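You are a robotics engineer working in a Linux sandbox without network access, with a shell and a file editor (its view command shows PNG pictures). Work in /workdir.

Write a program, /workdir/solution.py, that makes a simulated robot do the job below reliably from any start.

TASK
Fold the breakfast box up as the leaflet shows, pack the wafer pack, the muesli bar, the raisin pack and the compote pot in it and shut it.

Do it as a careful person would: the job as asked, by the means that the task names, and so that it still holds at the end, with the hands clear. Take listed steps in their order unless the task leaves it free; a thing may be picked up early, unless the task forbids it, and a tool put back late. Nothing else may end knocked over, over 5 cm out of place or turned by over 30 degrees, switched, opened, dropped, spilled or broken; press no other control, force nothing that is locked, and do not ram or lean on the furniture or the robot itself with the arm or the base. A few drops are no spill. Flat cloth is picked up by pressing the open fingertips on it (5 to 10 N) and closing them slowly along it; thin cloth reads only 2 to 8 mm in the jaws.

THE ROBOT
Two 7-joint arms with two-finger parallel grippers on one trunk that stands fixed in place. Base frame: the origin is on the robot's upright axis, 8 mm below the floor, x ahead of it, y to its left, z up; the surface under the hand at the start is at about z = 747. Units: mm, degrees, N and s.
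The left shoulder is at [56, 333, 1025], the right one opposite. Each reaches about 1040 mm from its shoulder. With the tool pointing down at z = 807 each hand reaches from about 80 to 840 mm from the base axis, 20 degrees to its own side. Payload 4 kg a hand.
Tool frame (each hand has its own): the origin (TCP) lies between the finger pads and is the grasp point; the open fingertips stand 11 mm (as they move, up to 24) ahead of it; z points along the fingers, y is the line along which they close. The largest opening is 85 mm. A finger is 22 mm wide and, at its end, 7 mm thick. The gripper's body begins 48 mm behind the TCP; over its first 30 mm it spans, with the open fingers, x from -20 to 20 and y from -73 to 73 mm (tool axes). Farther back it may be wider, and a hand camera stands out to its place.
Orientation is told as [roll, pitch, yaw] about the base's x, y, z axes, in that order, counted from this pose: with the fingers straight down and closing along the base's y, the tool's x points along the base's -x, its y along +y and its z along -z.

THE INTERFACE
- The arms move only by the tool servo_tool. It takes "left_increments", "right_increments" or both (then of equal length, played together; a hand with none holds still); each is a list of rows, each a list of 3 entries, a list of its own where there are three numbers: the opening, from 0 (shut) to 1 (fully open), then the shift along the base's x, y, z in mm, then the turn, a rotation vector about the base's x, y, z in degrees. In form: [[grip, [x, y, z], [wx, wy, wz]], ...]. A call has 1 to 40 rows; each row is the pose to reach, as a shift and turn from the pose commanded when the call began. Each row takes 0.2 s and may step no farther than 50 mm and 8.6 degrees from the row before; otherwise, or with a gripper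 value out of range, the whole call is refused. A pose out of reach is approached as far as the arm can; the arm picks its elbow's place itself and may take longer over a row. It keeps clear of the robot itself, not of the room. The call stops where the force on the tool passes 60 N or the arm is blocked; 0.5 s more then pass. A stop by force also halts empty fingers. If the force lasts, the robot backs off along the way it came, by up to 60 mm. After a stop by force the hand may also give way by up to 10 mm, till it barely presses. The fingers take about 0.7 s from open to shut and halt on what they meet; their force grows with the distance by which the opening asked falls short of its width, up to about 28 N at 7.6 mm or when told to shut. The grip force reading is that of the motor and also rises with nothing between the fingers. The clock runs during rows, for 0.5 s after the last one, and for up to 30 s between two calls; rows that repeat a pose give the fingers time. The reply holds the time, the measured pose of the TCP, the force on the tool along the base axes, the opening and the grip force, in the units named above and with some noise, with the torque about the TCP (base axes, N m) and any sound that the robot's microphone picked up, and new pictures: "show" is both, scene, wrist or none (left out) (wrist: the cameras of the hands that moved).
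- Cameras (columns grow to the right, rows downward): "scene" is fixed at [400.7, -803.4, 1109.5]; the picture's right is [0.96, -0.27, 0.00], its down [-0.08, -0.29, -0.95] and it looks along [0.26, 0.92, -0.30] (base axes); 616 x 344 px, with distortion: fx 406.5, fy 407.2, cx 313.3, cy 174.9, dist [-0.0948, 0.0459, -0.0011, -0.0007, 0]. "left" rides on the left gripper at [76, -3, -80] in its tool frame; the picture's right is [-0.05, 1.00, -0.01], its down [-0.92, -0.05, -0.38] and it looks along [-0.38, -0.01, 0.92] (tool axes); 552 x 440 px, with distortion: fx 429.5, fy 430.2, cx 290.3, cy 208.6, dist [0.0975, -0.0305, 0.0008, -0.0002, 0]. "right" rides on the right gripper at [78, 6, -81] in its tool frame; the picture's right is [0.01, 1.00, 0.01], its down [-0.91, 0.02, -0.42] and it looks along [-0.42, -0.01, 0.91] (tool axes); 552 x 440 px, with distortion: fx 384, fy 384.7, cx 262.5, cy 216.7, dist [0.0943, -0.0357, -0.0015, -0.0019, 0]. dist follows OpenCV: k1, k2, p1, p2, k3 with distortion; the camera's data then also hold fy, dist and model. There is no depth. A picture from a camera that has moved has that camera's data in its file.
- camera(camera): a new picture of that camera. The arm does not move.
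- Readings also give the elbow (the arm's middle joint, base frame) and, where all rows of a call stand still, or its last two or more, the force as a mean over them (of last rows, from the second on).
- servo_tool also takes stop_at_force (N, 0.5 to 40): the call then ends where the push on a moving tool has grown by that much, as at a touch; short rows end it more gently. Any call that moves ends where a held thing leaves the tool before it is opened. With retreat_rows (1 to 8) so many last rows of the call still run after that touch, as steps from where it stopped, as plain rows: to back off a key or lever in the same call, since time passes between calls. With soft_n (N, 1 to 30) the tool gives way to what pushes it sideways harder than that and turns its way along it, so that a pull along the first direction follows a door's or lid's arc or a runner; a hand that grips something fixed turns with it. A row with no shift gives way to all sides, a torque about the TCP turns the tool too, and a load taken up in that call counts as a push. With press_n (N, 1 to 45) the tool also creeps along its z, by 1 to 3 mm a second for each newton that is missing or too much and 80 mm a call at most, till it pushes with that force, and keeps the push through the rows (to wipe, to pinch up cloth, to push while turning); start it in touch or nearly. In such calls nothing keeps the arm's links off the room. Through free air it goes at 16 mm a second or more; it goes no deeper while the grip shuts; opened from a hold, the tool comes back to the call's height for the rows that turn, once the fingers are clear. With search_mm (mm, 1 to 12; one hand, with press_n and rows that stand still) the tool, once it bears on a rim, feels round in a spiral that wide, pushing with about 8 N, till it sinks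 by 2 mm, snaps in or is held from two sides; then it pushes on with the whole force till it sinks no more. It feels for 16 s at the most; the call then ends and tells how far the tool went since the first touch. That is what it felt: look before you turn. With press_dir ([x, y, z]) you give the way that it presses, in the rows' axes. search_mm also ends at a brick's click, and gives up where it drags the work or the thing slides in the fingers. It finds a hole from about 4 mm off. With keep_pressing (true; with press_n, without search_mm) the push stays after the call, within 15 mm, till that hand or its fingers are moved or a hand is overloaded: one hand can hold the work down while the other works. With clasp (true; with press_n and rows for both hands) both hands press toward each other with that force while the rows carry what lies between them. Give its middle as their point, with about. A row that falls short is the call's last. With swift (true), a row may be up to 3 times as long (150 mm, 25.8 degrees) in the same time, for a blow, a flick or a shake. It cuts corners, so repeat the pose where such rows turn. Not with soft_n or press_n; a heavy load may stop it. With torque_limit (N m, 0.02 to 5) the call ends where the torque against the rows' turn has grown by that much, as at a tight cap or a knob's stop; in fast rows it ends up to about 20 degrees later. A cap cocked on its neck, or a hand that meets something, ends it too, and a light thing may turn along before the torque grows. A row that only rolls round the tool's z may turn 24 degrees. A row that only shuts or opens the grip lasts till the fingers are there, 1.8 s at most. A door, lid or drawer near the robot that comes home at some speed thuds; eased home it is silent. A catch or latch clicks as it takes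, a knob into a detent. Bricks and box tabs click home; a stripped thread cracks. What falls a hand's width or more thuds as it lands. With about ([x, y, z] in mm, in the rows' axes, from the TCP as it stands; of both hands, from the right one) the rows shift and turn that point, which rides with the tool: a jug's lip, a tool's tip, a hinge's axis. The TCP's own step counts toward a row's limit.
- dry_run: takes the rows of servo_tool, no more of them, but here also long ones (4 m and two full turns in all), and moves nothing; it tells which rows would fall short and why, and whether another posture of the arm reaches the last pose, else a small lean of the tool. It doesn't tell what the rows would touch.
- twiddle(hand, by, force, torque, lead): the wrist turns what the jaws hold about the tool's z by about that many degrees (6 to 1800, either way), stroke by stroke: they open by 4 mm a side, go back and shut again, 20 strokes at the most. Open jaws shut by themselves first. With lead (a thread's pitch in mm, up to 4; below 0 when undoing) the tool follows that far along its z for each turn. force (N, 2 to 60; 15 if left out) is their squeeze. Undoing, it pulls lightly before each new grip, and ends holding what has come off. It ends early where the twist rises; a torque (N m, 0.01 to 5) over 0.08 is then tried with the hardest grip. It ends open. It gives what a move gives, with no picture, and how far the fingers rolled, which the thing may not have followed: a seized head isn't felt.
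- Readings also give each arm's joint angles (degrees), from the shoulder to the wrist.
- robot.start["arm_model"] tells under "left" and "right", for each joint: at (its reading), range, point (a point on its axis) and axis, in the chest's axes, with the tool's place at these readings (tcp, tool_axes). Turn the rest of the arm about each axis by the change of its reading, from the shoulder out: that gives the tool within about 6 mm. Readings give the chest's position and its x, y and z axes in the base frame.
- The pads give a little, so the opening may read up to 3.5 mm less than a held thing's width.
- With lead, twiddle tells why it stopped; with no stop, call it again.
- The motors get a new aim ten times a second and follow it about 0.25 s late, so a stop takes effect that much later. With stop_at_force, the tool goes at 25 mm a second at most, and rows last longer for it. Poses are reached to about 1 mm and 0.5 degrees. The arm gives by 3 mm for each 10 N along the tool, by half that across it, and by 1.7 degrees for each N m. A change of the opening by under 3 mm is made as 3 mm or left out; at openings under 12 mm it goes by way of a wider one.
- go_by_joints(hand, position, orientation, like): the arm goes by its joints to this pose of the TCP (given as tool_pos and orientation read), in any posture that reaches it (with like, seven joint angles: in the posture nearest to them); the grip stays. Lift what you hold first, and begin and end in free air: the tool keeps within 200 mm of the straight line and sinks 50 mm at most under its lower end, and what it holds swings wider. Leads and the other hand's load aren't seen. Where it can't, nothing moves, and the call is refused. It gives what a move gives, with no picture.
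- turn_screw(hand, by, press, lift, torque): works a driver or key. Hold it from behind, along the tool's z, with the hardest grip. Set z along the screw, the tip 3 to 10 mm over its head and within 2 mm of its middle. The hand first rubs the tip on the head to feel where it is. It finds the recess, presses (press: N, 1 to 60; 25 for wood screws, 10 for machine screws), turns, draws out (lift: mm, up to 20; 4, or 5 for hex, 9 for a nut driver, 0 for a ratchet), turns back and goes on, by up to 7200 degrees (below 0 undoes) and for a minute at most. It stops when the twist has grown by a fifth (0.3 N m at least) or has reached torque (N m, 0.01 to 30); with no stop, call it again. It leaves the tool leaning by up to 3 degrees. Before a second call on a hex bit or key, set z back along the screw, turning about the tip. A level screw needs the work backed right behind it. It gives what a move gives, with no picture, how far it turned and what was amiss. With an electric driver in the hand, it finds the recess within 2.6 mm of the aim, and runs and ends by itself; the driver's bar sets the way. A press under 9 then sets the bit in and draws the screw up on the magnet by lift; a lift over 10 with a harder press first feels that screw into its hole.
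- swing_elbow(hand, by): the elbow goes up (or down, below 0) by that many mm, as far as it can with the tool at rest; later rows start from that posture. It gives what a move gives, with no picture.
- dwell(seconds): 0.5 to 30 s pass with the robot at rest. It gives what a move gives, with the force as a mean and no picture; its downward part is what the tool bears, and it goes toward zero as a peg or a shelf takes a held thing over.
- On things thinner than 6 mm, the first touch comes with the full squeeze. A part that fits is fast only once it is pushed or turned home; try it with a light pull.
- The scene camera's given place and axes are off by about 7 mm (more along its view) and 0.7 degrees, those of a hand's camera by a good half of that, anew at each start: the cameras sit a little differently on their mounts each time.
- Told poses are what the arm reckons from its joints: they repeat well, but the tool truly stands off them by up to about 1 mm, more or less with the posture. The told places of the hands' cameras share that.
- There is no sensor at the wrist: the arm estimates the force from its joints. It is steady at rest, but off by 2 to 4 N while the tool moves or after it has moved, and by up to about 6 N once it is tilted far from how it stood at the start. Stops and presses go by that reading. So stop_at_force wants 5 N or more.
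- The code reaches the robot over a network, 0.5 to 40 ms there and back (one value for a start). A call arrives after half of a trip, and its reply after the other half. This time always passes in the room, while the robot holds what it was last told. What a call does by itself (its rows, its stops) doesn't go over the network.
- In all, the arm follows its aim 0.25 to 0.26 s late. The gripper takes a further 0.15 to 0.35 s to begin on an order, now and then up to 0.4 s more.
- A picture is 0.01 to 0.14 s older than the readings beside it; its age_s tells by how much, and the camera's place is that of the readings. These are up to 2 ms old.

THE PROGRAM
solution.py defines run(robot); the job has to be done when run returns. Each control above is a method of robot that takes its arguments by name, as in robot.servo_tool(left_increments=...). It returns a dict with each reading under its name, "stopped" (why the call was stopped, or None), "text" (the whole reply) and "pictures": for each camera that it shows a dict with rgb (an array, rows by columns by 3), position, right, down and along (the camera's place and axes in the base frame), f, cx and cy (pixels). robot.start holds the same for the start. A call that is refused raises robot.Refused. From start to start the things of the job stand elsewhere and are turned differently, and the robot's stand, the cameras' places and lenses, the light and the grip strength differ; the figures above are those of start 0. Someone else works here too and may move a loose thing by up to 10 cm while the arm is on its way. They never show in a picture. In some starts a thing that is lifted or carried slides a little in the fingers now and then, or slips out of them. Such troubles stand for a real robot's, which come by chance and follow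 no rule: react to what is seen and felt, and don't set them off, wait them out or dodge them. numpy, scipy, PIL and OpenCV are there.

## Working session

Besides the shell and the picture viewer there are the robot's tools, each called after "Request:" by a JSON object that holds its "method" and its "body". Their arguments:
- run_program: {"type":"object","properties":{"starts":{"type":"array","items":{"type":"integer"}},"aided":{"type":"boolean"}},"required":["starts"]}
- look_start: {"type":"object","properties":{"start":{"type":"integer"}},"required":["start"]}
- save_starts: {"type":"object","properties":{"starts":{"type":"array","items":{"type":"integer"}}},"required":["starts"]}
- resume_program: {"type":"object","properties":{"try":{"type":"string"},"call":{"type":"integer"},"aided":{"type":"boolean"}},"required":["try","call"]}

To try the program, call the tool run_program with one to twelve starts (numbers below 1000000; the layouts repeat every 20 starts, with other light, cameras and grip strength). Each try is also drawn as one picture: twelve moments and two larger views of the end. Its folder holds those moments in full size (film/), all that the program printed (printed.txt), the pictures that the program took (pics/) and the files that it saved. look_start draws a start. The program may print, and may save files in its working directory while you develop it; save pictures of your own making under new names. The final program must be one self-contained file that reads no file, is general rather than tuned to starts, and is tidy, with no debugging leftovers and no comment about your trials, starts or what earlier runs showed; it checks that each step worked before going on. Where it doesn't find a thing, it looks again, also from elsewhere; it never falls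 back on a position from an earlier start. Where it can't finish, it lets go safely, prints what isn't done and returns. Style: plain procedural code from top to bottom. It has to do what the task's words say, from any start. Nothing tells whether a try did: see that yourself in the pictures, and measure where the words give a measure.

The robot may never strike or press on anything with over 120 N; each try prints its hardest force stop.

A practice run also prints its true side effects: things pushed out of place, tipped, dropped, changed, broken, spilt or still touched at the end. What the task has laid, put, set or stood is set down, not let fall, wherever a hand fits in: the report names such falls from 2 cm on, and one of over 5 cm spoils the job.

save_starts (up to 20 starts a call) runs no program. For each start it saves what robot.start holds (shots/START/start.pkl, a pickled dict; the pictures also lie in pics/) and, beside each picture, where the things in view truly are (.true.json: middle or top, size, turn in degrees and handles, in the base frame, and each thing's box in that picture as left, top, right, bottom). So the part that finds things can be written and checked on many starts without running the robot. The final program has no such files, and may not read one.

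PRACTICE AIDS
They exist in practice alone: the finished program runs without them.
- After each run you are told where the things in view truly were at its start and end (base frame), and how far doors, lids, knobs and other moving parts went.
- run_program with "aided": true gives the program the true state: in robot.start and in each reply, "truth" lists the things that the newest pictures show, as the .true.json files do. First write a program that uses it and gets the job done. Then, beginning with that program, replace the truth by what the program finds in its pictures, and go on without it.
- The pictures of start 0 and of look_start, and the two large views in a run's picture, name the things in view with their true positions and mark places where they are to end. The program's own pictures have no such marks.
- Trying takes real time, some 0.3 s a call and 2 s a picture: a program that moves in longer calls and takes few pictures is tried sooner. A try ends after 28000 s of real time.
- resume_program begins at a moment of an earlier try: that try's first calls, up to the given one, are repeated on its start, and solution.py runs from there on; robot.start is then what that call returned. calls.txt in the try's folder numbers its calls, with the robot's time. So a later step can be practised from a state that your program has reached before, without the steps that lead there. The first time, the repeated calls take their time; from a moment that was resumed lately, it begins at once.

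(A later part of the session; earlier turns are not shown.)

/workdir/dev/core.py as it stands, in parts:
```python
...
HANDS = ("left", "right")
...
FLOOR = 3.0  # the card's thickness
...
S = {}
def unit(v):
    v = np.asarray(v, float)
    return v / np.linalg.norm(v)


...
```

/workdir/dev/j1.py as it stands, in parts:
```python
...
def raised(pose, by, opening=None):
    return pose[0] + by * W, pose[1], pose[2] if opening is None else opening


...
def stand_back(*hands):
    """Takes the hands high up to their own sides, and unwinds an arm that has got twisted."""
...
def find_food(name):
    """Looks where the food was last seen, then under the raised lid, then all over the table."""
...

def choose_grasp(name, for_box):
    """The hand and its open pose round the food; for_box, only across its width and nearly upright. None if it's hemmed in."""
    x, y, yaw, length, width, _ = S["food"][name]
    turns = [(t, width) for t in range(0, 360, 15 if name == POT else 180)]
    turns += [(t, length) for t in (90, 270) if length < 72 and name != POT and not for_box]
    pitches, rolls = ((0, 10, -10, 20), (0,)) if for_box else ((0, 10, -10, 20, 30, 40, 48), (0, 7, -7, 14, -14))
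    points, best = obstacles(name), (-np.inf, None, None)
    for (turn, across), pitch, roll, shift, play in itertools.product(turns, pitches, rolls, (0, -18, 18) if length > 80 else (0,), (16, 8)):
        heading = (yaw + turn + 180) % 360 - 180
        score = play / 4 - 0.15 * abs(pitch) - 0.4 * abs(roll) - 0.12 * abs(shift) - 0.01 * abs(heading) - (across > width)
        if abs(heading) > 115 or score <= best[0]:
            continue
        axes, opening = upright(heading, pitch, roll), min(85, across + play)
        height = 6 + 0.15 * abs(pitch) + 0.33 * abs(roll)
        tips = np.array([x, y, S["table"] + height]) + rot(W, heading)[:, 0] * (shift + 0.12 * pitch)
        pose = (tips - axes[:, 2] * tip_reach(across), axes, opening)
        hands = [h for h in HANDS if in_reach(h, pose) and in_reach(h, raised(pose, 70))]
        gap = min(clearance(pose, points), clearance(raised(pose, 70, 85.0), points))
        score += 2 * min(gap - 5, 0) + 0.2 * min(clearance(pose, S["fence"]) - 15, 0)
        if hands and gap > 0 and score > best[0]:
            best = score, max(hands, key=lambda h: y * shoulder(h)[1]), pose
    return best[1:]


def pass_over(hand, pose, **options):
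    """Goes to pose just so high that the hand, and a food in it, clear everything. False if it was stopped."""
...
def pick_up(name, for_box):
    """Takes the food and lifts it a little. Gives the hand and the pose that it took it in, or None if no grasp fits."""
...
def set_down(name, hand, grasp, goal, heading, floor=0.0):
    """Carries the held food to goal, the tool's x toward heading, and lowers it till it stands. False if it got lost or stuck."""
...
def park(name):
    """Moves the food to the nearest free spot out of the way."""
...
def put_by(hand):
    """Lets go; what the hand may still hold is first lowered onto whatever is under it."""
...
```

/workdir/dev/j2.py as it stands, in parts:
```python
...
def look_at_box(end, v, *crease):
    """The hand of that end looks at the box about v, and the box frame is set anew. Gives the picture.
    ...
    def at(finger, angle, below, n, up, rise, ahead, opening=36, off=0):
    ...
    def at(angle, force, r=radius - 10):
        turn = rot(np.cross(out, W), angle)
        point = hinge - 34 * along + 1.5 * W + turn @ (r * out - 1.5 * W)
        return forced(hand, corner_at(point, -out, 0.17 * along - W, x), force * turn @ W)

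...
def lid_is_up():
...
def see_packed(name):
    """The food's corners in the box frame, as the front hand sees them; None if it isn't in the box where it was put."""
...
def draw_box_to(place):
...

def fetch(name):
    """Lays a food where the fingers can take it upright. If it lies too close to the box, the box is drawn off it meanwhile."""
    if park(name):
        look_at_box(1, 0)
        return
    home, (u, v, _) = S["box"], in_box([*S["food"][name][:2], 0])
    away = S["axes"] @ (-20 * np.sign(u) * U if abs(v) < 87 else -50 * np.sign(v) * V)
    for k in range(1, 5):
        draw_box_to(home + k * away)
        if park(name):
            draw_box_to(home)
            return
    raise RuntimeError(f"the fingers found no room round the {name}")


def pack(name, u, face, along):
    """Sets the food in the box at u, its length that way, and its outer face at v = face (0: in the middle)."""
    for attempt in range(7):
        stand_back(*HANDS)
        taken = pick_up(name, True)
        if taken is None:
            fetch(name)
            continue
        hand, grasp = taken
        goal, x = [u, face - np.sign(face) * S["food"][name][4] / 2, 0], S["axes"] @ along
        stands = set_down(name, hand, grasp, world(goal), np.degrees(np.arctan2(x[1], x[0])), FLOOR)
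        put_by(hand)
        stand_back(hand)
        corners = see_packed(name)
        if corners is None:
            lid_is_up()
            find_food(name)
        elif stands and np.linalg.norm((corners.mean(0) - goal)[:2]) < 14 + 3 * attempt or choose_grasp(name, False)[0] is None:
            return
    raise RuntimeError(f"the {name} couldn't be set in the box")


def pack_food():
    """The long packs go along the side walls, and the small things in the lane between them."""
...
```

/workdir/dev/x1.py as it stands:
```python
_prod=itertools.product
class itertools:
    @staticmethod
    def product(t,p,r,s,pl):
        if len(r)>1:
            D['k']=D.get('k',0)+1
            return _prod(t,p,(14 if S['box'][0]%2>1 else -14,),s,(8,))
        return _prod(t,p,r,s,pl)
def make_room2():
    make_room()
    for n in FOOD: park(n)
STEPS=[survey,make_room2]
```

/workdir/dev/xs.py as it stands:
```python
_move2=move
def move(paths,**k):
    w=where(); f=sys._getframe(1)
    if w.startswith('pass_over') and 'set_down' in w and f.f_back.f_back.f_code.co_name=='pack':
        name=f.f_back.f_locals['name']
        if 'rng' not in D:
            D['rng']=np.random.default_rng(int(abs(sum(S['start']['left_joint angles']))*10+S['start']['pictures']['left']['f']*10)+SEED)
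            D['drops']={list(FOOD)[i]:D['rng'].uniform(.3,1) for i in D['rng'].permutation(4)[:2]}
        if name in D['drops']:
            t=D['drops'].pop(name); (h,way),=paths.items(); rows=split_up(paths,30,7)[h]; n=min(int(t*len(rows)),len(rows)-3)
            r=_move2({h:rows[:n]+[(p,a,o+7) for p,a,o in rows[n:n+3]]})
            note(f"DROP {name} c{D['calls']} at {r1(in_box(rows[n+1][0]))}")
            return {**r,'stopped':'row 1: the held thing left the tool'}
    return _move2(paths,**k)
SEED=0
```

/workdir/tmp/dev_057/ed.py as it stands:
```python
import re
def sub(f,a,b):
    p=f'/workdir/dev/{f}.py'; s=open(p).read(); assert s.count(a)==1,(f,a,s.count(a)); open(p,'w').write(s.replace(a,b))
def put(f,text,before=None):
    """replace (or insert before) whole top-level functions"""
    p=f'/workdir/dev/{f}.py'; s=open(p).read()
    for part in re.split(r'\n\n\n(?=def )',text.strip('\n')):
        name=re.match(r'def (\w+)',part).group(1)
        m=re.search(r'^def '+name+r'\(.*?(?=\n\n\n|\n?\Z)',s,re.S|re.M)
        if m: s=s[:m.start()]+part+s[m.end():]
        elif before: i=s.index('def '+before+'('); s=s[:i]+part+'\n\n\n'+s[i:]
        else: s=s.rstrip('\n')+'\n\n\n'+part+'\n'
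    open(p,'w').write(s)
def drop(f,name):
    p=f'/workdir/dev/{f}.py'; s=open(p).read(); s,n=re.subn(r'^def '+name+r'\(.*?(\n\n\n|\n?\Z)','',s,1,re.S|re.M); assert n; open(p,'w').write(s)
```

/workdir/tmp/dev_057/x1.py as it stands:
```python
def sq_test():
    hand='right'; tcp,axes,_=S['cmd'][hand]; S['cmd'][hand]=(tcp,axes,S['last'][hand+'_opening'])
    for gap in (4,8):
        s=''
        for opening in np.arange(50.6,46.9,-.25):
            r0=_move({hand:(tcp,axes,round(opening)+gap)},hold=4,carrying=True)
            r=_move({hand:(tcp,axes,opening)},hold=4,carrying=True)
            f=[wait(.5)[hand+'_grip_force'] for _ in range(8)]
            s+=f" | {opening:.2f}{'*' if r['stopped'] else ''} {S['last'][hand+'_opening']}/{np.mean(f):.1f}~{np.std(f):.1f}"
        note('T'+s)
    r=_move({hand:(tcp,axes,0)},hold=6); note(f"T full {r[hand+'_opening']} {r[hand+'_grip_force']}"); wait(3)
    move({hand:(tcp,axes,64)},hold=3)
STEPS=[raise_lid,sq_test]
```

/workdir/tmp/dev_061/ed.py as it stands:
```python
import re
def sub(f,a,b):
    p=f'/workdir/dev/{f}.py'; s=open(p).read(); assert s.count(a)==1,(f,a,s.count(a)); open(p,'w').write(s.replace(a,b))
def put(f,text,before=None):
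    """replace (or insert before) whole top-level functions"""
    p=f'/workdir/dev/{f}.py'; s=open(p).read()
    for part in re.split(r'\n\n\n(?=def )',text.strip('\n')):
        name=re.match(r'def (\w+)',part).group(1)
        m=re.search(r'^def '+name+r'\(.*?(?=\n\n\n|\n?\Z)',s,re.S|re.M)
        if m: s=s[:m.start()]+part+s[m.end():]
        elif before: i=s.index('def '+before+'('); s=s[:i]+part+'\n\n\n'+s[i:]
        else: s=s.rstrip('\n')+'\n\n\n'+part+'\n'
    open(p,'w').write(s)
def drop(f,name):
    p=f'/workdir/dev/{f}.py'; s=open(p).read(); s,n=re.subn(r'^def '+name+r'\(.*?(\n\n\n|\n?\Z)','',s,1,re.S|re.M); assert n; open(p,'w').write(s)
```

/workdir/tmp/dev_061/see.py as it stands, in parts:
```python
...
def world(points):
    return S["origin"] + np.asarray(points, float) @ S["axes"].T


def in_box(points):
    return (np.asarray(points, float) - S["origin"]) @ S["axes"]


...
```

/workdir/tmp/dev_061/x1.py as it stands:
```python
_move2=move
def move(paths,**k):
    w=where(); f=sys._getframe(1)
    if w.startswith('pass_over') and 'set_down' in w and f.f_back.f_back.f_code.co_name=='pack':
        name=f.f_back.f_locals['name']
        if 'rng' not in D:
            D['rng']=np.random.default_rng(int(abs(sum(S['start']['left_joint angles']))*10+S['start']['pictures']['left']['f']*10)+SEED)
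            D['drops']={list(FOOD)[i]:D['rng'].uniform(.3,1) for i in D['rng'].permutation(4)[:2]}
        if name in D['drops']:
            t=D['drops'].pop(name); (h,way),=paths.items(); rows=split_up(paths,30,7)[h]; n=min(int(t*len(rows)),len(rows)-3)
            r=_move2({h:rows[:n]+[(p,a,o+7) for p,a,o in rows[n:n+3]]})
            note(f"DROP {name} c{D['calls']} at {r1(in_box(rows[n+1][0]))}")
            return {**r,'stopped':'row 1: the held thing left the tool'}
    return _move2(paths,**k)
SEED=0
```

```bash
cd /workdir && cat > tmp/p3.py <<'E'
import sys; sys.path.insert(0,'/workdir/dev')
from ed import *
sub('j1','def choose_grasp(name, for_box):','def choose_grasp(name, for_box, rolls=(0,)):')
sub('j1','''    pitches, rolls = ((0, 10, -10, 20), (0,)) if for_box else ((0, 10, -10, 20, 30, 40, 48), (0, 7, -7, 14, -14))
''','''    pitches = (0, 10, -10, 20) + (() if for_box else (30, 40, 48))
''')
put('j2','''def draw_aside(name):
    """Draws a food a little way off what it lies against, with the fingers open and the hand leaning. False if they don't fit."""
    hand, pose = choose_grasp(name, False, (8, -8, 16, -16))
    if hand is None:
        return False
    pass_over(hand, raised(pose, 70))
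    move({hand: pose}, step=5, stop_at_force=6)
    tcp, axes, opening = S["cmd"][hand]
    away = unit(axes[:, 1] * [1, 1, 0] * -axes[2, 1])
    move({hand: [(tcp + k * away + w * W, axes, opening) for k, w in ((28, 0), (24, 0), (24, 70))]}, step=8)
    find_food(name)
    return True
''',before='fetch')
put('j2','''def fetch(name):
    """Brings a food to where the fingers can take it upright; if need be, the box is drawn off it meanwhile. False if it can't be got at."""
    home, (u, v, _) = S["box"], in_box([*S["food"][name][:2], 0])
    away = S["axes"] @ (-20 * np.sign(u) * U if abs(v) < 87 else -50 * np.sign(v) * V)
    freed = park(name) or draw_aside(name)
    if not freed and max(abs(u), abs(v)) > 90:
        for k in range(1, 5):
            if not freed:
                draw_box_to(home + k * away)
                freed = park(name)
        draw_box_to(home)
    look_at_box(1, 0)
    return freed


def pack(name, u, face, along):
    """Sets the food in the box at u, its length that way, and its outer face at v = face (0: in the middle)."""
    for attempt in range(9):
        stand_back(*HANDS)
        taken = pick_up(name, True)
        if taken is None:
            if fetch(name):
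                continue
            break
        hand, grasp = taken
        goal, x = [u, face - np.sign(face) * S["food"][name][4] / 2, 0], S["axes"] @ along
        stands = set_down(name, hand, grasp, world(goal), np.degrees(np.arctan2(x[1], x[0])), FLOOR)
        put_by(hand)
        stand_back(hand)
        corners = see_packed(name)
        if corners is None:
            lid_is_up()
            find_food(name)
        elif stands and np.linalg.norm((corners.mean(0) - goal)[:2]) < 14 + attempt:
            return
    if see_packed(name) is None:
        raise RuntimeError(f"the {name} couldn't be set in the box")
''')
E
python3 tmp/p3.py && cp dev/xs.py dev/x1.py && ./M -e x1
```

```text
(no output)
```

Request:
{"method": "run_program", "body": {"starts": [41,45,49,52,46,50,51,53], "aided": true}}

```text
start 41: the program ran to its end; ended at 1283 s after 760 calls; force stops 0; side effects: none; picture: runs/063_start41/film.png
truly, at the start (base frame, mm): breakfast box middle [554.0, 64.0, 745.0], turned 177.0 degrees; wafer pack middle [448.0, 437.0, 755.0], turned 170.0 degrees; breakfast box inside top [554.0, 62.0, 746.0], turned 177.0 degrees; muesli bar middle [472.0, 309.0, 753.0], turned 39.0 degrees; raisin pack middle [430.0, -298.0, 753.0], turned 115.0 degrees; compote pot middle [550.0, -362.0, 755.0], turned -54.0 degrees; breakfast box inner wall middle [562.0, 236.0, 745.0], turned to -0.0 degrees (shut 90.0, open 0.0); breakfast box right front ear middle [436.0, 182.0, 745.0], turned to -0.0 degrees (shut 90.0, open 0.0); breakfast box wall top middle [560.0, 207.0, 745.0], turned to -0.0 degrees (shut 90.0, open 0.0); breakfast box front wall middle [559.0, 177.0, 745.0], turned to -0.0 degrees (shut 90.0, open 0.0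); breakfast box right lid wing middle [432.0, -156.0, 745.0], turned to 0.0 degrees (shut 90.0, open 0.0); breakfast box right side middle [431.0, 69.0, 745.0], turned to 0.0 degrees (shut 90.0, open 0.0); breakfast box right back ear middle [426.0, -43.0, 745.0], turned to 0.0 degrees (shut 90.0, open 0.0); breakfast box lid middle [544.0, -157.0, 745.0], turned to 0.0 degrees (shut 90.0, open 0.0); breakfast box left front ear middle [682.0, 171.0, 745.0], turned to -0.0 degrees (shut 90.0, open 0.0); breakfast box lid flap middle [540.0, -261.0, 745.0], turned to 0.0 degrees (shut 90.0, open 0.0)
truly, at the end (base frame, mm): breakfast box middle [469.0, 105.0, 745.0], turned -178.0 degrees; short divider middle [581.0, -534.0, 769.0], turned -3.0 degrees; long divider middle [579.0, -577.0, 769.0], turned -3.0 degrees; short divider middle [577.0, -620.0, 769.0], turned -3.0 degrees; divider holder middle [577.0, -620.0, 752.0], turned -93.0 degrees; long divider middle [574.0, -664.0, 769.0], turned -3.0 degrees; breakfast box wall top middle [467.0, 189.0, 798.0], turned to 91.2 degrees (shut 90.0, open 0.0); breakfast box front wall middle [467.0, 192.0, 772.0], turned to 89.5 degrees (shut 90.0, open 0.0); breakfast box inner wall middle [467.0, 185.0, 772.0], turned to 88.1 degrees (shut 90.0, open 0.0); breakfast box lid flap middle [467.0, 181.0, 774.0], turned to 86.9 degrees (shut 90.0, open 0.0); breakfast box left front ear middle [534.0, 191.0, 772.0], turned to 89.6 degrees (shut 90.0, open 0.0)
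truly, parts that move: breakfast box inner wall turns from 90 (shut) to 0 (open) degrees: -0 at the start, -0 to 108 on the way, 88.1 at the end; breakfast box right front ear turns from 90 (shut) to 0 (open) degrees: -0 at the start, -43.5 to 148.4 on the way, 89.6 at the end; breakfast box wall top turns from 90 (shut) to 0 (open) degrees: -0 at the start, -0.1 to 108.9 on the way, 91.2 at the end; breakfast box front wall turns from 90 (shut) to 0 (open) degrees: -0 at the start, -0 to 90.8 on the way, 89.5 at the end; breakfast box right lid wing turns from 90 (shut) to 0 (open) degrees: 0 at the start, 0 to 167.2 on the way, 96.5 at the end; breakfast box right side turns from 90 (shut) to 0 (open) degrees: 0 at the start, 0 to 150.7 on the way, 89.4 at the end; breakfast box right back ear turns from 90 (shut) to 0 (open) degrees: 0 at the start, -43.5 to 148.2 on the way, 89.5 at the end; breakfast box lid turns from 90 (shut) to 0 (open) degrees: 0 at the start, 0 to 92.8 on the way, 92.8 at the end

start 45: the program ran to its end; ended at 1396 s after 772 calls; force stops 0; side effects: bb bar was dropped, not set down; muesli bar was let fall 7 cm into its place; picture: runs/063_start45/film.png
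truly, at the start (base frame, mm): breakfast box middle [601.0, 32.0, 744.0], turned 159.0 degrees; wafer pack middle [579.0, 322.0, 753.0], turned 95.0 degrees; breakfast box inside top [600.0, 31.0, 745.0], turned 159.0 degrees; muesli bar middle [743.0, 436.0, 751.0], turned 122.0 degrees; raisin pack middle [696.0, -392.0, 752.0], turned -64.0 degrees; compote pot middle [743.0, -196.0, 755.0], turned 85.0 degrees; breakfast box right front ear middle [526.0, 181.0, 744.0], turned to -0.0 degrees (shut 90.0, open 0.0); breakfast box inner wall middle [662.0, 193.0, 744.0], turned to -0.0 degrees (shut 90.0, open 0.0); breakfast box wall top middle [652.0, 166.0, 744.0], turned to -0.0 degrees (shut 90.0, open 0.0); breakfast box front wall middle [641.0, 138.0, 744.0], turned to -0.0 degrees (shut 90.0, open 0.0); breakfast box right lid wing middle [415.0, -137.0, 744.0], turned to 0.0 degrees (shut 90.0, open 0.0); breakfast box right back ear middle [446.0, -29.0, 744.0], turned to 0.0 degrees (shut 90.0, open 0.0); breakfast box lid middle [522.0, -174.0, 744.0], turned to 0.0 degrees (shut 90.0, open 0.0); breakfast box back wall middle [560.0, -73.0, 744.0], turned to -0.0 degrees (shut 90.0, open 0.0); breakfast box right side middle [486.0, 76.0, 744.0], turned to 0.0 degrees (shut 90.0, open 0.0); breakfast box lid flap middle [485.0, -271.0, 744.0], turned to 0.0 degrees (shut 90.0, open 0.0)
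truly, at the end (base frame, mm): breakfast box middle [534.0, 103.0, 744.0], turned 179.0 degrees; short divider middle [663.0, -664.0, 765.0], turned 4.0 degrees; breakfast box wall top middle [535.0, 187.0, 797.0], turned to 88.8 degrees (shut 90.0, open 0.0); long divider middle [665.0, -702.0, 765.0], turned 4.0 degrees; breakfast box front wall middle [535.0, 190.0, 771.0], turned to 89.5 degrees (shut 90.0, open 0.0); breakfast box inner wall middle [535.0, 183.0, 771.0], turned to 90.5 degrees (shut 90.0, open 0.0); breakfast box lid flap middle [535.0, 179.0, 772.0], turned to 86.5 degrees (shut 90.0, open 0.0); breakfast box left front ear middle [603.0, 186.0, 770.0], turned to 89.6 degrees (shut 90.0, open 0.0); short divider middle [668.0, -741.0, 765.0], turned 4.0 degrees; divider holder middle [668.0, -741.0, 750.0], turned -86.0 degrees
truly, parts that move: breakfast box right front ear turns from 90 (shut) to 0 (open) degrees: -0 at the start, -36 to 146.9 on the way, 89.6 at the end; breakfast box inner wall turns from 90 (shut) to 0 (open) degrees: -0 at the start, -0 to 109 on the way, 90.5 at the end; breakfast box wall top turns from 90 (shut) to 0 (open) degrees: -0 at the start, -0.1 to 106.9 on the way, 88.8 at the end; breakfast box front wall turns from 90 (shut) to 0 (open) degrees: -0 at the start, -0 to 90.7 on the way, 89.5 at the end; breakfast box right lid wing turns from 90 (shut) to 0 (open) degrees: 0 at the start, 0 to 166.2 on the way, 96 at the end; breakfast box right back ear turns from 90 (shut) to 0 (open) degrees: 0 at the start, -35.9 to 147.2 on the way, 89.5 at the end; breakfast box lid turns from 90 (shut) to 0 (open) degrees: 0 at the start, -1.5 to 93.2 on the way, 93.2 at the end; breakfast box back wall turns from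 90 (shut) to 0 (open) degrees: -0 at the start, -0.1 to 90.5 on the way, 87.7 at the end

start 49: the program ran to its end; ended at 1289 s after 750 calls; force stops 0; side effects: none; picture: runs/063_start49/film.png
truly, at the start (base frame, mm): breakfast box middle [581.0, -32.0, 734.0], turned 171.0 degrees; wafer pack middle [525.0, -425.0, 744.0], turned 8.0 degrees; breakfast box inside top [580.0, -33.0, 735.0], turned 171.0 degrees; muesli bar middle [376.0, 203.0, 741.0], turned 89.0 degrees; raisin pack middle [657.0, 442.0, 743.0], turned 28.0 degrees; compote pot middle [362.0, -101.0, 743.0], turned 54.0 degrees; breakfast box right lid wing middle [436.0, -237.0, 734.0], turned to 0.0 degrees (shut 90.0, open 0.0); breakfast box lid middle [547.0, -250.0, 734.0], turned to 0.0 degrees (shut 90.0, open 0.0); breakfast box back wall middle [564.0, -144.0, 734.0], turned to -0.0 degrees (shut 90.0, open 0.0); breakfast box right back ear middle [442.0, -124.0, 734.0], turned to 0.0 degrees (shut 90.0, open 0.0); breakfast box lid flap middle [532.0, -353.0, 734.0], turned to 0.0 degrees (shut 90.0, open 0.0); breakfast box left lid wing middle [658.0, -271.0, 734.0], turned to 0.0 degrees (shut 90.0, open 0.0); breakfast box left back ear middle [685.0, -161.0, 734.0], turned to 0.0 degrees (shut 90.0, open 0.0); breakfast box right front ear middle [476.0, 98.0, 734.0], turned to -0.0 degrees (shut 90.0, open 0.0); breakfast box right side middle [459.0, -13.0, 734.0], turned to 0.0 degrees (shut 90.0, open 0.0); breakfast box inner wall middle [607.0, 139.0, 734.0], turned to -0.0 degrees (shut 90.0, open 0.0)
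truly, at the end (base frame, mm): breakfast box middle [471.0, 100.0, 734.0], turned -178.0 degrees; short divider middle [603.0, -609.0, 757.0], turned -24.0 degrees; long divider middle [587.0, -646.0, 757.0], turned -24.0 degrees; short divider middle [570.0, -683.0, 757.0], turned -24.0 degrees; divider holder middle [570.0, -683.0, 741.0], turned -114.0 degrees; long divider middle [553.0, -721.0, 757.0], turned -24.0 degrees; breakfast box wall top middle [469.0, 183.0, 787.0], turned to 88.0 degrees (shut 90.0, open 0.0); breakfast box front wall middle [469.0, 187.0, 761.0], turned to 89.5 degrees (shut 90.0, open 0.0); breakfast box inner wall middle [469.0, 180.0, 761.0], turned to 91.3 degrees (shut 90.0, open 0.0); breakfast box lid flap middle [469.0, 176.0, 763.0], turned to 88.8 degrees (shut 90.0, open 0.0); breakfast box left front ear middle [536.0, 185.0, 761.0], turned to 89.6 degrees (shut 90.0, open 0.0)
truly, parts that move: breakfast box right lid wing turns from 90 (shut) to 0 (open) degrees: 0 at the start, 0 to 164.2 on the way, 94.8 at the end; breakfast box lid turns from 90 (shut) to 0 (open) degrees: 0 at the start, -1.5 to 91.3 on the way, 91.3 at the end; breakfast box back wall turns from 90 (shut) to 0 (open) degrees: -0 at the start, -0.1 to 90.5 on the way, 89.3 at the end; breakfast box right back ear turns from 90 (shut) to 0 (open) degrees: 0 at the start, -32 to 147.6 on the way, 89.6 at the end; breakfast box lid flap turns from 90 (shut) to 0 (open) degrees: 0 at the start, 0 to 115.3 on the way, 88.8 at the end; breakfast box left lid wing turns from 90 (shut) to 0 (open) degrees: 0 at the start, 0 to 167.9 on the way, 96.7 at the end; breakfast box left back ear turns from 90 (shut) to 0 (open) degrees: 0 at the start, -29.5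 to 147 on the way, 89.6 at the end; breakfast box right front ear turns from 90 (shut) to 0 (open) degrees: -0 at the start, -32 to 146.1 on the way, 89.6 at the end

start 52: the program ran to its end; ended at 1192 s after 673 calls; force stops 0; side effects: bb raisins was dropped, not set down; raisin pack was let fall 12 cm into its place; picture: runs/063_start52/film.png
truly, at the start (base frame, mm): breakfast box middle [499.0, 10.0, 745.0], turned 148.0 degrees; wafer pack middle [441.0, 233.0, 755.0], turned 24.0 degrees; breakfast box inside top [498.0, 9.0, 746.0], turned 148.0 degrees; muesli bar middle [475.0, -463.0, 752.0], turned -77.0 degrees; raisin pack middle [720.0, 238.0, 754.0], turned 65.0 degrees; compote pot middle [324.0, -443.0, 754.0], turned 43.0 degrees; breakfast box lid middle [381.0, -177.0, 745.0], turned to 0.0 degrees (shut 90.0, open 0.0); breakfast box left lid wing middle [474.0, -240.0, 745.0], turned to 0.0 degrees (shut 90.0, open 0.0); breakfast box right side middle [395.0, 76.0, 745.0], turned to 0.0 degrees (shut 90.0, open 0.0); breakfast box back wall middle [439.0, -85.0, 745.0], turned to -0.0 degrees (shut 90.0, open 0.0); breakfast box right front ear middle [455.0, 171.0, 745.0], turned to -0.0 degrees (shut 90.0, open 0.0); breakfast box lid flap middle [326.0, -264.0, 745.0], turned to 0.0 degrees (shut 90.0, open 0.0); breakfast box left back ear middle [543.0, -151.0, 745.0], turned to 0.0 degrees (shut 90.0, open 0.0); breakfast box front wall middle [560.0, 106.0, 745.0], turned to -0.0 degrees (shut 90.0, open 0.0); breakfast box wall top middle [576.0, 131.0, 745.0], turned to -0.0 degrees (shut 90.0, open 0.0); breakfast box right lid wing middle [284.0, -120.0, 745.0], turned to 0.0 degrees (shut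 90.0, open 0.0)
truly, at the end (base frame, mm): breakfast box middle [434.0, 102.0, 745.0], turned -179.0 degrees; breakfast box wall top middle [432.0, 186.0, 798.0], turned to 90.1 degrees (shut 90.0, open 0.0); breakfast box front wall middle [432.0, 189.0, 771.0], turned to 89.5 degrees (shut 90.0, open 0.0); breakfast box inner wall middle [432.0, 182.0, 772.0], turned to 89.1 degrees (shut 90.0, open 0.0); breakfast box lid flap middle [432.0, 177.0, 774.0], turned to 86.9 degrees (shut 90.0, open 0.0); short divider middle [393.0, -806.0, 765.0], turned -6.0 degrees; breakfast box leaflet middle [785.0, -264.0, 876.0], turned -88.0 degrees
truly, parts that move: breakfast box lid turns from 90 (shut) to 0 (open) degrees: 0 at the start, -0.2 to 92.9 on the way, 92.9 at the end; breakfast box left lid wing turns from 90 (shut) to 0 (open) degrees: 0 at the start, 0 to 168.1 on the way, 96.9 at the end; breakfast box right side turns from 90 (shut) to 0 (open) degrees: 0 at the start, 0 to 151.3 on the way, 89.2 at the end; breakfast box back wall turns from 90 (shut) to 0 (open) degrees: -0 at the start, -0.1 to 90.5 on the way, 87.7 at the end; breakfast box right front ear turns from 90 (shut) to 0 (open) degrees: -0 at the start, -45.9 to 146.4 on the way, 89.6 at the end; breakfast box lid flap turns from 90 (shut) to 0 (open) degrees: 0 at the start, 0 to 112.9 on the way, 86.9 at the end; breakfast box left back ear turns from 90 (shut) to 0 (open) degrees: 0 at the start, -28.7 to 146.6 on the way, 89.5 at the end; breakfast box front wall turns from 90 (shut) to 0 (open) degrees: -0 at the start, -0 to 91 on the way, 89.5 at the end

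start 46: the program ran to its end; ended at 1372 s after 717 calls; force stops 0; side effects: bb bar was dropped, not set down; muesli bar was let fall 5 cm into its place; picture: runs/063_start46/film.png
truly, at the start (base frame, mm): breakfast box middle [523.0, -23.0, 733.0], turned -166.0 degrees; wafer pack middle [486.0, 345.0, 743.0], turned 139.0 degrees; breakfast box inside top [523.0, -25.0, 735.0], turned -166.0 degrees; muesli bar middle [717.0, 319.0, 740.0], turned -93.0 degrees; raisin pack middle [751.0, -417.0, 742.0], turned -19.0 degrees; compote pot middle [536.0, -438.0, 744.0], turned -125.0 degrees; breakfast box right lid wing middle [466.0, -268.0, 733.0], turned to 0.0 degrees (shut 90.0, open 0.0); breakfast box lid middle [575.0, -238.0, 733.0], turned to 0.0 degrees (shut 90.0, open 0.0); breakfast box right back ear middle [430.0, -162.0, 733.0], turned to 0.0 degrees (shut 90.0, open 0.0); breakfast box back wall middle [550.0, -133.0, 733.0], turned to -0.0 degrees (shut 90.0, open 0.0); breakfast box lid flap middle [599.0, -339.0, 733.0], turned to 0.0 degrees (shut 90.0, open 0.0); breakfast box left lid wing middle [685.0, -215.0, 733.0], turned to 0.0 degrees (shut 90.0, open 0.0); breakfast box right side middle [403.0, -52.0, 733.0], turned to 0.0 degrees (shut 90.0, open 0.0); breakfast box left back ear middle [669.0, -103.0, 733.0], turned to 0.0 degrees (shut 90.0, open 0.0); breakfast box inner wall middle [482.0, 145.0, 733.0], turned to -0.0 degrees (shut 90.0, open 0.0); breakfast box wall top middle [489.0, 116.0, 733.0], turned to -0.0 degrees (shut 90.0, open 0.0)
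truly, at the end (base frame, mm): breakfast box middle [464.0, 91.0, 733.0], turned -177.0 degrees; short divider middle [481.0, -655.0, 755.0], turned -4.0 degrees; long divider middle [478.0, -694.0, 755.0], turned -4.0 degrees; short divider middle [475.0, -733.0, 755.0], turned -4.0 degrees; divider holder middle [475.0, -733.0, 739.0], turned -94.0 degrees; breakfast box wall top middle [459.0, 174.0, 786.0], turned to 89.5 degrees (shut 90.0, open 0.0); long divider middle [472.0, -771.0, 755.0], turned -4.0 degrees; breakfast box front wall middle [459.0, 177.0, 760.0], turned to 89.5 degrees (shut 90.0, open 0.0); breakfast box inner wall middle [459.0, 170.0, 760.0], turned to 89.7 degrees (shut 90.0, open 0.0); breakfast box lid flap middle [459.0, 167.0, 762.0], turned to 88.7 degrees (shut 90.0, open 0.0)
truly, parts that move: breakfast box right lid wing turns from 90 (shut) to 0 (open) degrees: 0 at the start, 0 to 164 on the way, 94.7 at the end; breakfast box lid turns from 90 (shut) to 0 (open) degrees: 0 at the start, 0 to 91.4 on the way, 91.4 at the end; breakfast box right back ear turns from 90 (shut) to 0 (open) degrees: 0 at the start, -45.2 to 146.5 on the way, 89.6 at the end; breakfast box back wall turns from 90 (shut) to 0 (open) degrees: -0 at the start, -0.1 to 90.5 on the way, 89.3 at the end; breakfast box lid flap turns from 90 (shut) to 0 (open) degrees: 0 at the start, 0 to 120.2 on the way, 88.7 at the end; breakfast box left lid wing turns from 90 (shut) to 0 (open) degrees: 0 at the start, 0 to 169.8 on the way, 98.1 at the end; breakfast box right side turns from 90 (shut) to 0 (open) degrees: 0 at the start, 0 to 151.2 on the way, 89.3 at the end; breakfast box left back ear turns from 90 (shut) to 0 (open) degrees: 0 at the start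, -30.8 to 147.1 on the way, 89.6 at the end

start 50: the program ran to its end; ended at 470 s after 267 calls; force stops 0; side effects: bb box is still touched; picture: runs/063_start50/film.png
truly, at the start (base frame, mm): breakfast box middle [465.0, -18.0, 748.0], turned 180.0 degrees; wafer pack middle [352.0, 321.0, 757.0], turned 93.0 degrees; breakfast box inside top [465.0, -20.0, 749.0], turned 180.0 degrees; muesli bar middle [638.0, 262.0, 755.0], turned 2.0 degrees; raisin pack middle [282.0, -214.0, 757.0], turned -127.0 degrees; compote pot middle [463.0, -476.0, 758.0], turned -58.0 degrees; breakfast box inner wall middle [466.0, 154.0, 748.0], turned to -0.0 degrees (shut 90.0, open 0.0); breakfast box wall top middle [466.0, 125.0, 748.0], turned to -0.0 degrees (shut 90.0, open 0.0); breakfast box front wall middle [466.0, 95.0, 748.0], turned to -0.0 degrees (shut 90.0, open 0.0); breakfast box left front ear middle [589.0, 94.0, 748.0], turned to -0.0 degrees (shut 90.0, open 0.0); breakfast box right front ear middle [343.0, 95.0, 748.0], turned to -0.0 degrees (shut 90.0, open 0.0); breakfast box lid middle [463.0, -239.0, 748.0], turned to 0.0 degrees (shut 90.0, open 0.0); breakfast box left side middle [588.0, -19.0, 748.0], turned to 0.0 degrees (shut 90.0, open 0.0); breakfast box left lid wing middle [576.0, -244.0, 748.0], turned to 0.0 degrees (shut 90.0, open 0.0); breakfast box lid flap middle [463.0, -343.0, 748.0], turned to 0.0 degrees (shut 90.0, open 0.0); breakfast box back wall middle [464.0, -131.0, 748.0], turned to -0.0 degrees (shut 90.0, open 0.0)
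truly, at the end (base frame, mm): breakfast box middle [418.0, 97.0, 748.0], turned -180.0 degrees; wafer pack middle [413.0, 486.0, 757.0], turned -180.0 degrees; breakfast box inside top [418.0, 96.0, 749.0], turned -180.0 degrees; muesli bar middle [686.0, 262.0, 755.0], turned 0.0 degrees; raisin pack middle [376.0, -456.0, 757.0], turned -180.0 degrees; compote pot middle [463.0, -476.0, 758.0], turned -58.0 degrees; breakfast box front wall middle [418.0, 211.0, 748.0], turned to 0.0 degrees (shut 90.0, open 0.0); breakfast box left side middle [517.0, 97.0, 775.0], turned to 84.5 degrees (shut 90.0, open 0.0); breakfast box wall top middle [418.0, 241.0, 748.0], turned to -0.1 degrees (shut 90.0, open 0.0); breakfast box right side middle [295.0, 97.0, 748.0], turned to 0.0 degrees (shut 90.0, open 0.0); breakfast box left front ear middle [523.0, 209.0, 774.0], turned to -12.0 degrees (shut 90.0, open 0.0); breakfast box back wall middle [418.0, -16.0, 748.0], turned to 0.0 degrees (shut 90.0, open 0.0); breakfast box inner wall middle [418.0, 270.0, 748.0], turned to 0.1 degrees (shut 90.0, open 0.0); breakfast box right front ear middle [295.0, 210.0, 748.0], turned to 0.0 degrees (shut 90.0, open 0.0); breakfast box left back ear middle [523.0, -14.0, 774.0], turned to -12.0 degrees (shut 90.0, open 0.0); breakfast box right back ear middle [295.0, -15.0, 748.0], turned to 0.0 degrees (shut 90.0, open 0.0)
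truly, parts that move: breakfast box inner wall turns from 90 (shut) to 0 (open) degrees: -0 at the start, -0 to 0.2 on the way, 0.1 at the end; breakfast box wall top turns from 90 (shut) to 0 (open) degrees: -0 at the start, -0.2 to -0 on the way, -0.1 at the end; breakfast box front wall turns from 90 (shut) to 0 (open) degrees: -0 at the start, -0 to -0 on the way, 0 at the end; breakfast box left front ear turns from 90 (shut) to 0 (open) degrees: -0 at the start, -29.6 to -0 on the way, -12 at the end; breakfast box right front ear turns from 90 (shut) to 0 (open) degrees: -0 at the start, -0 to -0 on the way, 0 at the end; breakfast box lid turns from 90 (shut) to 0 (open) degrees: 0 at the start, -0.1 to 0 on the way, -0 at the end; breakfast box left side turns from 90 (shut) to 0 (open) degrees: 0 at the start, 0 to 147.4 on the way, 84.5 at the end; breakfast box left lid wing turns from 90 (shut) to 0 (open) degrees: 0 at the start, 0 to 0 on the way, 0 at the end

start 51: the program ran to its end; ended at 1167 s after 671 calls; force stops 0; side effects: none; picture: runs/063_start51/film.png
truly, at the start (base frame, mm): breakfast box middle [405.0, -5.0, 742.0], turned 174.0 degrees; wafer pack middle [370.0, 458.0, 752.0], turned -25.0 degrees; breakfast box inside top [405.0, -6.0, 743.0], turned 174.0 degrees; muesli bar middle [555.0, 366.0, 750.0], turned 61.0 degrees; raisin pack middle [431.0, -482.0, 750.0], turned 74.0 degrees; compote pot middle [517.0, -421.0, 753.0], turned 38.0 degrees; breakfast box left lid wing middle [494.0, -239.0, 742.0], turned to 0.0 degrees (shut 90.0, open 0.0); breakfast box left back ear middle [516.0, -129.0, 742.0], turned to 0.0 degrees (shut 90.0, open 0.0); breakfast box left front ear middle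 [539.0, 95.0, 742.0], turned to -0.0 degrees (shut 90.0, open 0.0); breakfast box inner wall middle [422.0, 167.0, 742.0], turned to -0.0 degrees (shut 90.0, open 0.0); breakfast box wall top middle [419.0, 138.0, 742.0], turned to -0.0 degrees (shut 90.0, open 0.0); breakfast box front wall middle [416.0, 108.0, 742.0], turned to -0.0 degrees (shut 90.0, open 0.0); breakfast box lid middle [383.0, -225.0, 742.0], turned to 0.0 degrees (shut 90.0, open 0.0); breakfast box back wall middle [394.0, -117.0, 742.0], turned to -0.0 degrees (shut 90.0, open 0.0); breakfast box left side middle [527.0, -17.0, 742.0], turned to 0.0 degrees (shut 90.0, open 0.0); breakfast box lid flap middle [372.0, -328.0, 742.0], turned to 0.0 degrees (shut 90.0, open 0.0)
truly, at the end (base frame, mm): breakfast box middle [424.0, 98.0, 742.0], turned -179.0 degrees; short divider middle [453.0, -658.0, 765.0], turned -1.0 degrees; long divider middle [452.0, -699.0, 765.0], turned -1.0 degrees; short divider middle [452.0, -741.0, 765.0], turned -1.0 degrees; divider holder middle [452.0, -741.0, 749.0], turned -91.0 degrees; breakfast box wall top middle [422.0, 182.0, 795.0], turned to 88.9 degrees (shut 90.0, open 0.0); long divider middle [451.0, -782.0, 765.0], turned -1.0 degrees; breakfast box front wall middle [422.0, 185.0, 768.0], turned to 89.5 degrees (shut 90.0, open 0.0); breakfast box left front ear middle [490.0, 183.0, 769.0], turned to 89.6 degrees (shut 90.0, open 0.0); breakfast box inner wall middle [423.0, 178.0, 769.0], turned to 90.3 degrees (shut 90.0, open 0.0); breakfast box lid flap middle [423.0, 174.0, 771.0], turned to 88.3 degrees (shut 90.0, open 0.0)
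truly, parts that move: breakfast box left lid wing turns from 90 (shut) to 0 (open) degrees: 0 at the start, 0 to 168.6 on the way, 97.1 at the end; breakfast box left back ear turns from 90 (shut) to 0 (open) degrees: 0 at the start, -34.4 to 146.5 on the way, 89.5 at the end; breakfast box left front ear turns from 90 (shut) to 0 (open) degrees: -0 at the start, -34.5 to 146 on the way, 89.6 at the end; breakfast box inner wall turns from 90 (shut) to 0 (open) degrees: -0 at the start, -0 to 108.8 on the way, 90.3 at the end; breakfast box wall top turns from 90 (shut) to 0 (open) degrees: -0 at the start, -0.1 to 104.4 on the way, 88.9 at the end; breakfast box front wall turns from 90 (shut) to 0 (open) degrees: -0 at the start, -0 to 90.6 on the way, 89.5 at the end; breakfast box lid turns from 90 (shut) to 0 (open) degrees: 0 at the start, -1.5 to 91.6 on the way, 91.6 at the end; breakfast box back wall turns from 90 (shut) to 0 (open) degrees: -0 at the start, -0 to 90.5 on the way, 88.8 at the end

start 53: the program ran to its end; ended at 1390 s after 818 calls; force stops 0; side effects: bb raisins was dropped, not set down; bb waffles was dropped, not set down; wafer pack was let fall 5 cm into its place; raisin pack was let fall 16 cm into its place; picture: runs/063_start53/film.png
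truly, at the start (base frame, mm): breakfast box middle [585.0, -26.0, 750.0], turned -151.0 degrees; wafer pack middle [500.0, 309.0, 760.0], turned 135.0 degrees; breakfast box inside top [585.0, -27.0, 751.0], turned -151.0 degrees; muesli bar middle [699.0, 399.0, 757.0], turned -58.0 degrees; raisin pack middle [934.0, -457.0, 759.0], turned -133.0 degrees; compote pot middle [528.0, -306.0, 761.0], turned -145.0 degrees; breakfast box inner wall middle [502.0, 126.0, 750.0], turned to -0.0 degrees (shut 90.0, open 0.0); breakfast box wall top middle [516.0, 100.0, 750.0], turned to -0.0 degrees (shut 90.0, open 0.0); breakfast box right back ear middle [530.0, -183.0, 750.0], turned to 0.0 degrees (shut 90.0, open 0.0); breakfast box front wall middle [531.0, 74.0, 750.0], turned to -0.0 degrees (shut 90.0, open 0.0); breakfast box right lid wing middle [593.0, -277.0, 750.0], turned to 0.0 degrees (shut 90.0, open 0.0); breakfast box left front ear middle [639.0, 132.0, 750.0], turned to -0.0 degrees (shut 90.0, open 0.0); breakfast box right side middle [476.0, -84.0, 750.0], turned to 0.0 degrees (shut 90.0, open 0.0); breakfast box back wall middle [639.0, -125.0, 750.0], turned to -0.0 degrees (shut 90.0, open 0.0); breakfast box right front ear middle [423.0, 15.0, 750.0], turned to -0.0 degrees (shut 90.0, open 0.0); breakfast box lid middle [690.0, -220.0, 750.0], turned to 0.0 degrees (shut 90.0, open 0.0)
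truly, at the end (base frame, mm): breakfast box middle [535.0, 92.0, 750.0], turned -176.0 degrees; breakfast box wall top middle [529.0, 176.0, 803.0], turned to 87.2 degrees (shut 90.0, open 0.0); breakfast box front wall middle [529.0, 179.0, 776.0], turned to 89.5 degrees (shut 90.0, open 0.0); breakfast box inner wall middle [530.0, 172.0, 777.0], turned to 92.0 degrees (shut 90.0, open 0.0); breakfast box lid flap middle [530.0, 168.0, 779.0], turned to 87.3 degrees (shut 90.0, open 0.0); short divider middle [703.0, -699.0, 772.0], turned 6.0 degrees; long divider middle [707.0, -738.0, 772.0], turned 6.0 degrees
truly, parts that move: breakfast box inner wall turns from 90 (shut) to 0 (open) degrees: -0 at the start, -0 to 108.3 on the way, 92 at the end; breakfast box wall top turns from 90 (shut) to 0 (open) degrees: -0 at the start, -0.1 to 107.4 on the way, 87.2 at the end; breakfast box right back ear turns from 90 (shut) to 0 (open) degrees: 0 at the start, -38.1 to 147.5 on the way, 89.5 at the end; breakfast box front wall turns from 90 (shut) to 0 (open) degrees: -0 at the start, -0 to 91.1 on the way, 89.5 at the end; breakfast box right lid wing turns from 90 (shut) to 0 (open) degrees: 0 at the start, 0 to 165.2 on the way, 95.3 at the end; breakfast box left front ear turns from 90 (shut) to 0 (open) degrees: -0 at the start, -30.8 to 147.1 on the way, 89.6 at the end; breakfast box right side turns from 90 (shut) to 0 (open) degrees: 0 at the start, 0 to 149.4 on the way, 89.4 at the end; breakfast box back wall turns from 90 (shut) to 0 (open) degrees: -0 at the start, -0.2 to 90.5 on the way, 88 at the end
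```

```bash
cd /workdir && ./R 063 | grep -v thud; WD=190 ./G '.' 063_start50 | sed -n '/== slide_blank/,$p' | cut -c1-175 | tail -52
```

```text
063_start41 shut_lid c760 t=1283 w(-55,-1) m(64,2) r(7,-49) c(8,17) picks10 finds2 minq0.73 A 84,87,84,84,87,82,24,50,98,98,39,38,0,0,39 shutq
    !! set_down:7<park:12 stopped in row 7 (right hand): the force 
063_start45 shut_lid c772 t=1396 w(-54,0) m(62,-0) r(7,-48) c(8,17) picks10 finds6 minq0.87 A 85,86,83,83,85,83,23,52,95,97,40,39,39 shutq
    !! set_down:7<park:12 stopped in row 7 (right hand): the force 
    !! set_down:7<pack:11 stopped in row 7 (right hand): the force 
063_start46 shut_lid c717 t=1372 w(-54,1) m(61,9) r(6,-50) c(6,16) picks6 finds10 minq0.89 A 85,87,85,84,86,82,24,49,98,96,39,39,38 shutq
063_start49 shut_lid c750 t=1289 w(-54,1) m(62,-1) r(7,-49) c(9,19) picks10 finds2 minq0.74 A 84,85,84,85,86,82,23,50,97,96,39,38,0,0,39 shutq
    !! set_down:7<park:12 stopped in row 7 (right hand): the force 
063_start50 slide_blank c206 t=334  picks3 finds1 minq0.77 A 83,1,2,1,1 shutq
    !! pick_up:18<park:3 stopped in row 6 (left hand): the force 
    XX fold_sides_and_ears RuntimeError("the near side of the box wouldn't stay up")
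063_start51 shut_lid c671 t=1167 w(-54,3) m(62,1) r(9,-47) c(5,19) picks8 finds3 minq0.82 A 85,85,84,83,85,82,24,49,97,97,39,39,38,38 shutq
063_start52 shut_lid c673 t=1192 w(-52,-0) m(64,-4) r(12,-48) c(8,21) picks7 finds2 minq0.88 A 86,87,83,85,85,83,23,51,97,97,44,42,42 shutq
    !! slide_blank:17 right hand out of reach, (row 8: joint 4 at its end ; short by 38.0 mm and 0.0 degrees)
    !! slide_blank:19 right hand out of reach, (row 1: joint 4 at its end ; short by 4.0 mm and 1.0 degrees)
063_start53 shut_lid c818 t=1390 w(-55,2) m(61,-1) r(7,-49) c(7,19) picks10 finds2 minq0.66 A 84,86,82,82,85,82,24,51,97,97,40,38 shutq
    !! set_down:7<pack:11 stopped in row 7 (right hand): the force 
m crease:14<fold_sides_and_ears:2 c217 t=357 l[73.1, 38.4, 27.9] F[8, -4, 15] o0.0 g11
m crease:17<fold_sides_and_ears:2 c219 t=364 l[135.2, 40.3, 101.9] F[1, -3, 0] o0.0 g15
m look_at_box:16<crease:19 c220 t=366 l[60.5, 120.2, 282.7] F[-1, -2, 4] o85.2 g0
m true_up:5<look_at_box:16 c221 t=367 l[62.4, 121.0, 283.6] F[0, -2, 5] o85.2 g0
b look_at_box:18<crease:19 c222 q=0.89 [418.8, 99.3, -0.1] Ls=85 Lfe=-12 Lbe=-12 box[1.2, 0.7, 0.0] 0.1
a crease:19<fold_sides_and_ears:2 c222 far side 83 true 84.6
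m lift_off:3<unhold:1 c223 t=368 r[0.9, -15.4, 20.6] F[-2, 0, -1] o0.0 g17
m lift_off:5<unhold:1 c224 t=369 r[0.8, -15.8, 122.5] F[0, 1, 0] o0.0 g17
m look_at_box:16<unhold:2 c225 t=372 r[71.2, -180.8, 271.9] F[-2, 1, 3] o85.2 g0
b look_at_box:18<unhold:2 c226 q=0.83 [418.2, 99.7, -0.2] box[0.8, -2.7, 0.0] 0.2
m hold:5<fold_sides_and_ears:4 c227 t=376 l[1.0, 15.6, 12.6] F[0, -2, 4] o0.0 g16
m hold:8<fold_sides_and_ears:4 c228 t=377 l[0.4, 16.1, 2.4] F[1, -2, 45] o0.0 g16
m hold:9<fold_sides_and_ears:4 c229 t=378 l[0.4, 16.2, 2.5] F[2, -3, 41] o0.0 g15
m look_at_box:16<hold:10 c230 t=379 r[71.0, -150.5, 272.1] F[-2, 1, 3] o85.2 g0
b look_at_box:18<hold:10 c231 q=0.92 [417.6, 97.9, -0.0] box[1.4, -0.9, 0.0] 0.0
m raise_edge:13<crease:13 c232 t=383 r[-173.5, -5.2, 8.9] F[-2, -1, 3] o36.0 g0
m raise_edge:14<crease:13 c233 t=385 r[-166.6, -6.2, -1.6] F[-20, -3, 5] o35.1 g0
m raise_edge:15<crease:13 c234 t=387 r[-170.6, -8.5, -1.7] F[-23, 2, -10] o34.8 g0
m raise_edge:20<crease:13 c235 t=389 r[-136.3, -23.8, 35.5] F[-1, -1, 1] o0.0 g17
m crease:14<fold_sides_and_ears:5 c236 t=392 r[-69.3, -41.8, 21.0] F[-2, -1, 4] o0.0 g17
m crease:17<fold_sides_and_ears:5 c238 t=399 r[-137.3, -41.7, 103.8] F[-1, -1, 0] o0.0 g17
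m look_at_box:16<crease:19 c239 t=402 r[71.3, -157.3, 272.0] F[-1, -2, 1] o85.2 g0
b look_at_box:18<crease:19 c240 q=0.92 [418.0, 98.1, -0.1] box[-0.0, -1.1, 0.0] 0.1
a crease:19<fold_sides_and_ears:5 c240 near side 1 true 0.0
m raise_edge:13<crease:13 c241 t=406 r[-173.6, -6.0, 9.1] F[0, 0, 2] o36.3 g0
m raise_edge:14<crease:13 c242 t=408 r[-166.8, -6.0, -1.1] F[-19, -1, 3] o36.0 g0
m raise_edge:15<crease:13 c243 t=410 r[-170.6, -8.3, -0.9] F[-23, 2, -9] o35.1 g0
m raise_edge:20<crease:13 c244 t=412 r[-135.7, -24.0, 35.4] F[-3, 1, 2] o0.0 g15
m crease:14<fold_sides_and_ears:5 c245 t=415 r[-69.6, -41.5, 21.6] F[-3, 0, 3] o0.0 g16
m crease:17<fold_sides_and_ears:5 c247 t=422 r[-137.6, -41.7, 103.4] F[-1, 0, 1] o0.0 g15
m look_at_box:16<crease:19 c248 t=425 r[70.4, -157.0, 272.3] F[-1, -1, 2] o85.2 g0
b look_at_box:18<crease:19 c249 q=0.94 [418.1, 97.7, -0.1] box[-0.1, -0.7, 0.0] 0.1
a crease:19<fold_sides_and_ears:5 c249 near side 2 true 0.0
m raise_edge:13<crease:13 c250 t=429 r[-173.8, -5.9, 8.5] F[-1, 1, 3] o36.0 g0
m raise_edge:14<crease:13 c251 t=431 r[-167.2, -6.4, -1.6] F[-20, 0, 5] o35.7 g0
m raise_edge:15<crease:13 c252 t=433 r[-170.8, -8.6, -1.3] F[-23, 3, -9] o34.8 g0
m raise_edge:20<crease:13 c253 t=435 r[-136.7, -23.8, 34.9] F[-2, -1, 2] o0.0 g17
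m crease:14<fold_sides_and_ears:5 c254 t=438 r[-69.2, -42.2, 20.6] F[-2, -1, 3] o0.0 g18
m crease:17<fold_sides_and_ears:5 c256 t=445 r[-137.1, -41.1, 103.9] F[-2, -2, 1] o0.0 g17
m look_at_box:16<crease:19 c257 t=447 r[70.3, -157.2, 272.0] F[-2, -2, 3] o85.2 g0
b look_at_box:18<crease:19 c258 q=0.95 [418.0, 97.7, -0.1] box[0.0, -0.7, 0.0] 0.1
a crease:19<fold_sides_and_ears:5 c258 near side 1 true 0.0
m raise_edge:13<crease:13 c259 t=452 r[-174.2, -5.6, 8.5] F[-2, 0, 2] o35.7 g0
m raise_edge:14<crease:13 c260 t=454 r[-167.0, -5.8, -0.7] F[-21, -1, 6] o35.1 g0
m raise_edge:15<crease:13 c261 t=456 r[-170.8, -8.9, -1.2] F[-22, 4, -9] o34.5 g0
m raise_edge:20<crease:13 c262 t=458 r[-136.7, -24.4, 35.5] F[-1, -1, 2] o0.0 g16
m crease:14<fold_sides_and_ears:5 c263 t=461 r[-69.7, -42.7, 21.1] F[-2, 1, 3] o0.0 g16
m crease:17<fold_sides_and_ears:5 c265 t=468 r[-137.2, -41.1, 103.5] F[-2, -1, 1] o0.0 g16
m look_at_box:16<crease:19 c266 t=470 r[71.1, -157.2, 271.9] F[-1, 1, 2] o85.2 g0
b look_at_box:18<crease:19 c267 q=0.92 [417.8, 97.4, -0.2] box[0.2, -0.4, 0.0] 0.2
a crease:19<fold_sides_and_ears:5 c267 near side 1 true 0.0
XX fold_sides_and_ears RuntimeError("the near side of the box wouldn't stay up")
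```

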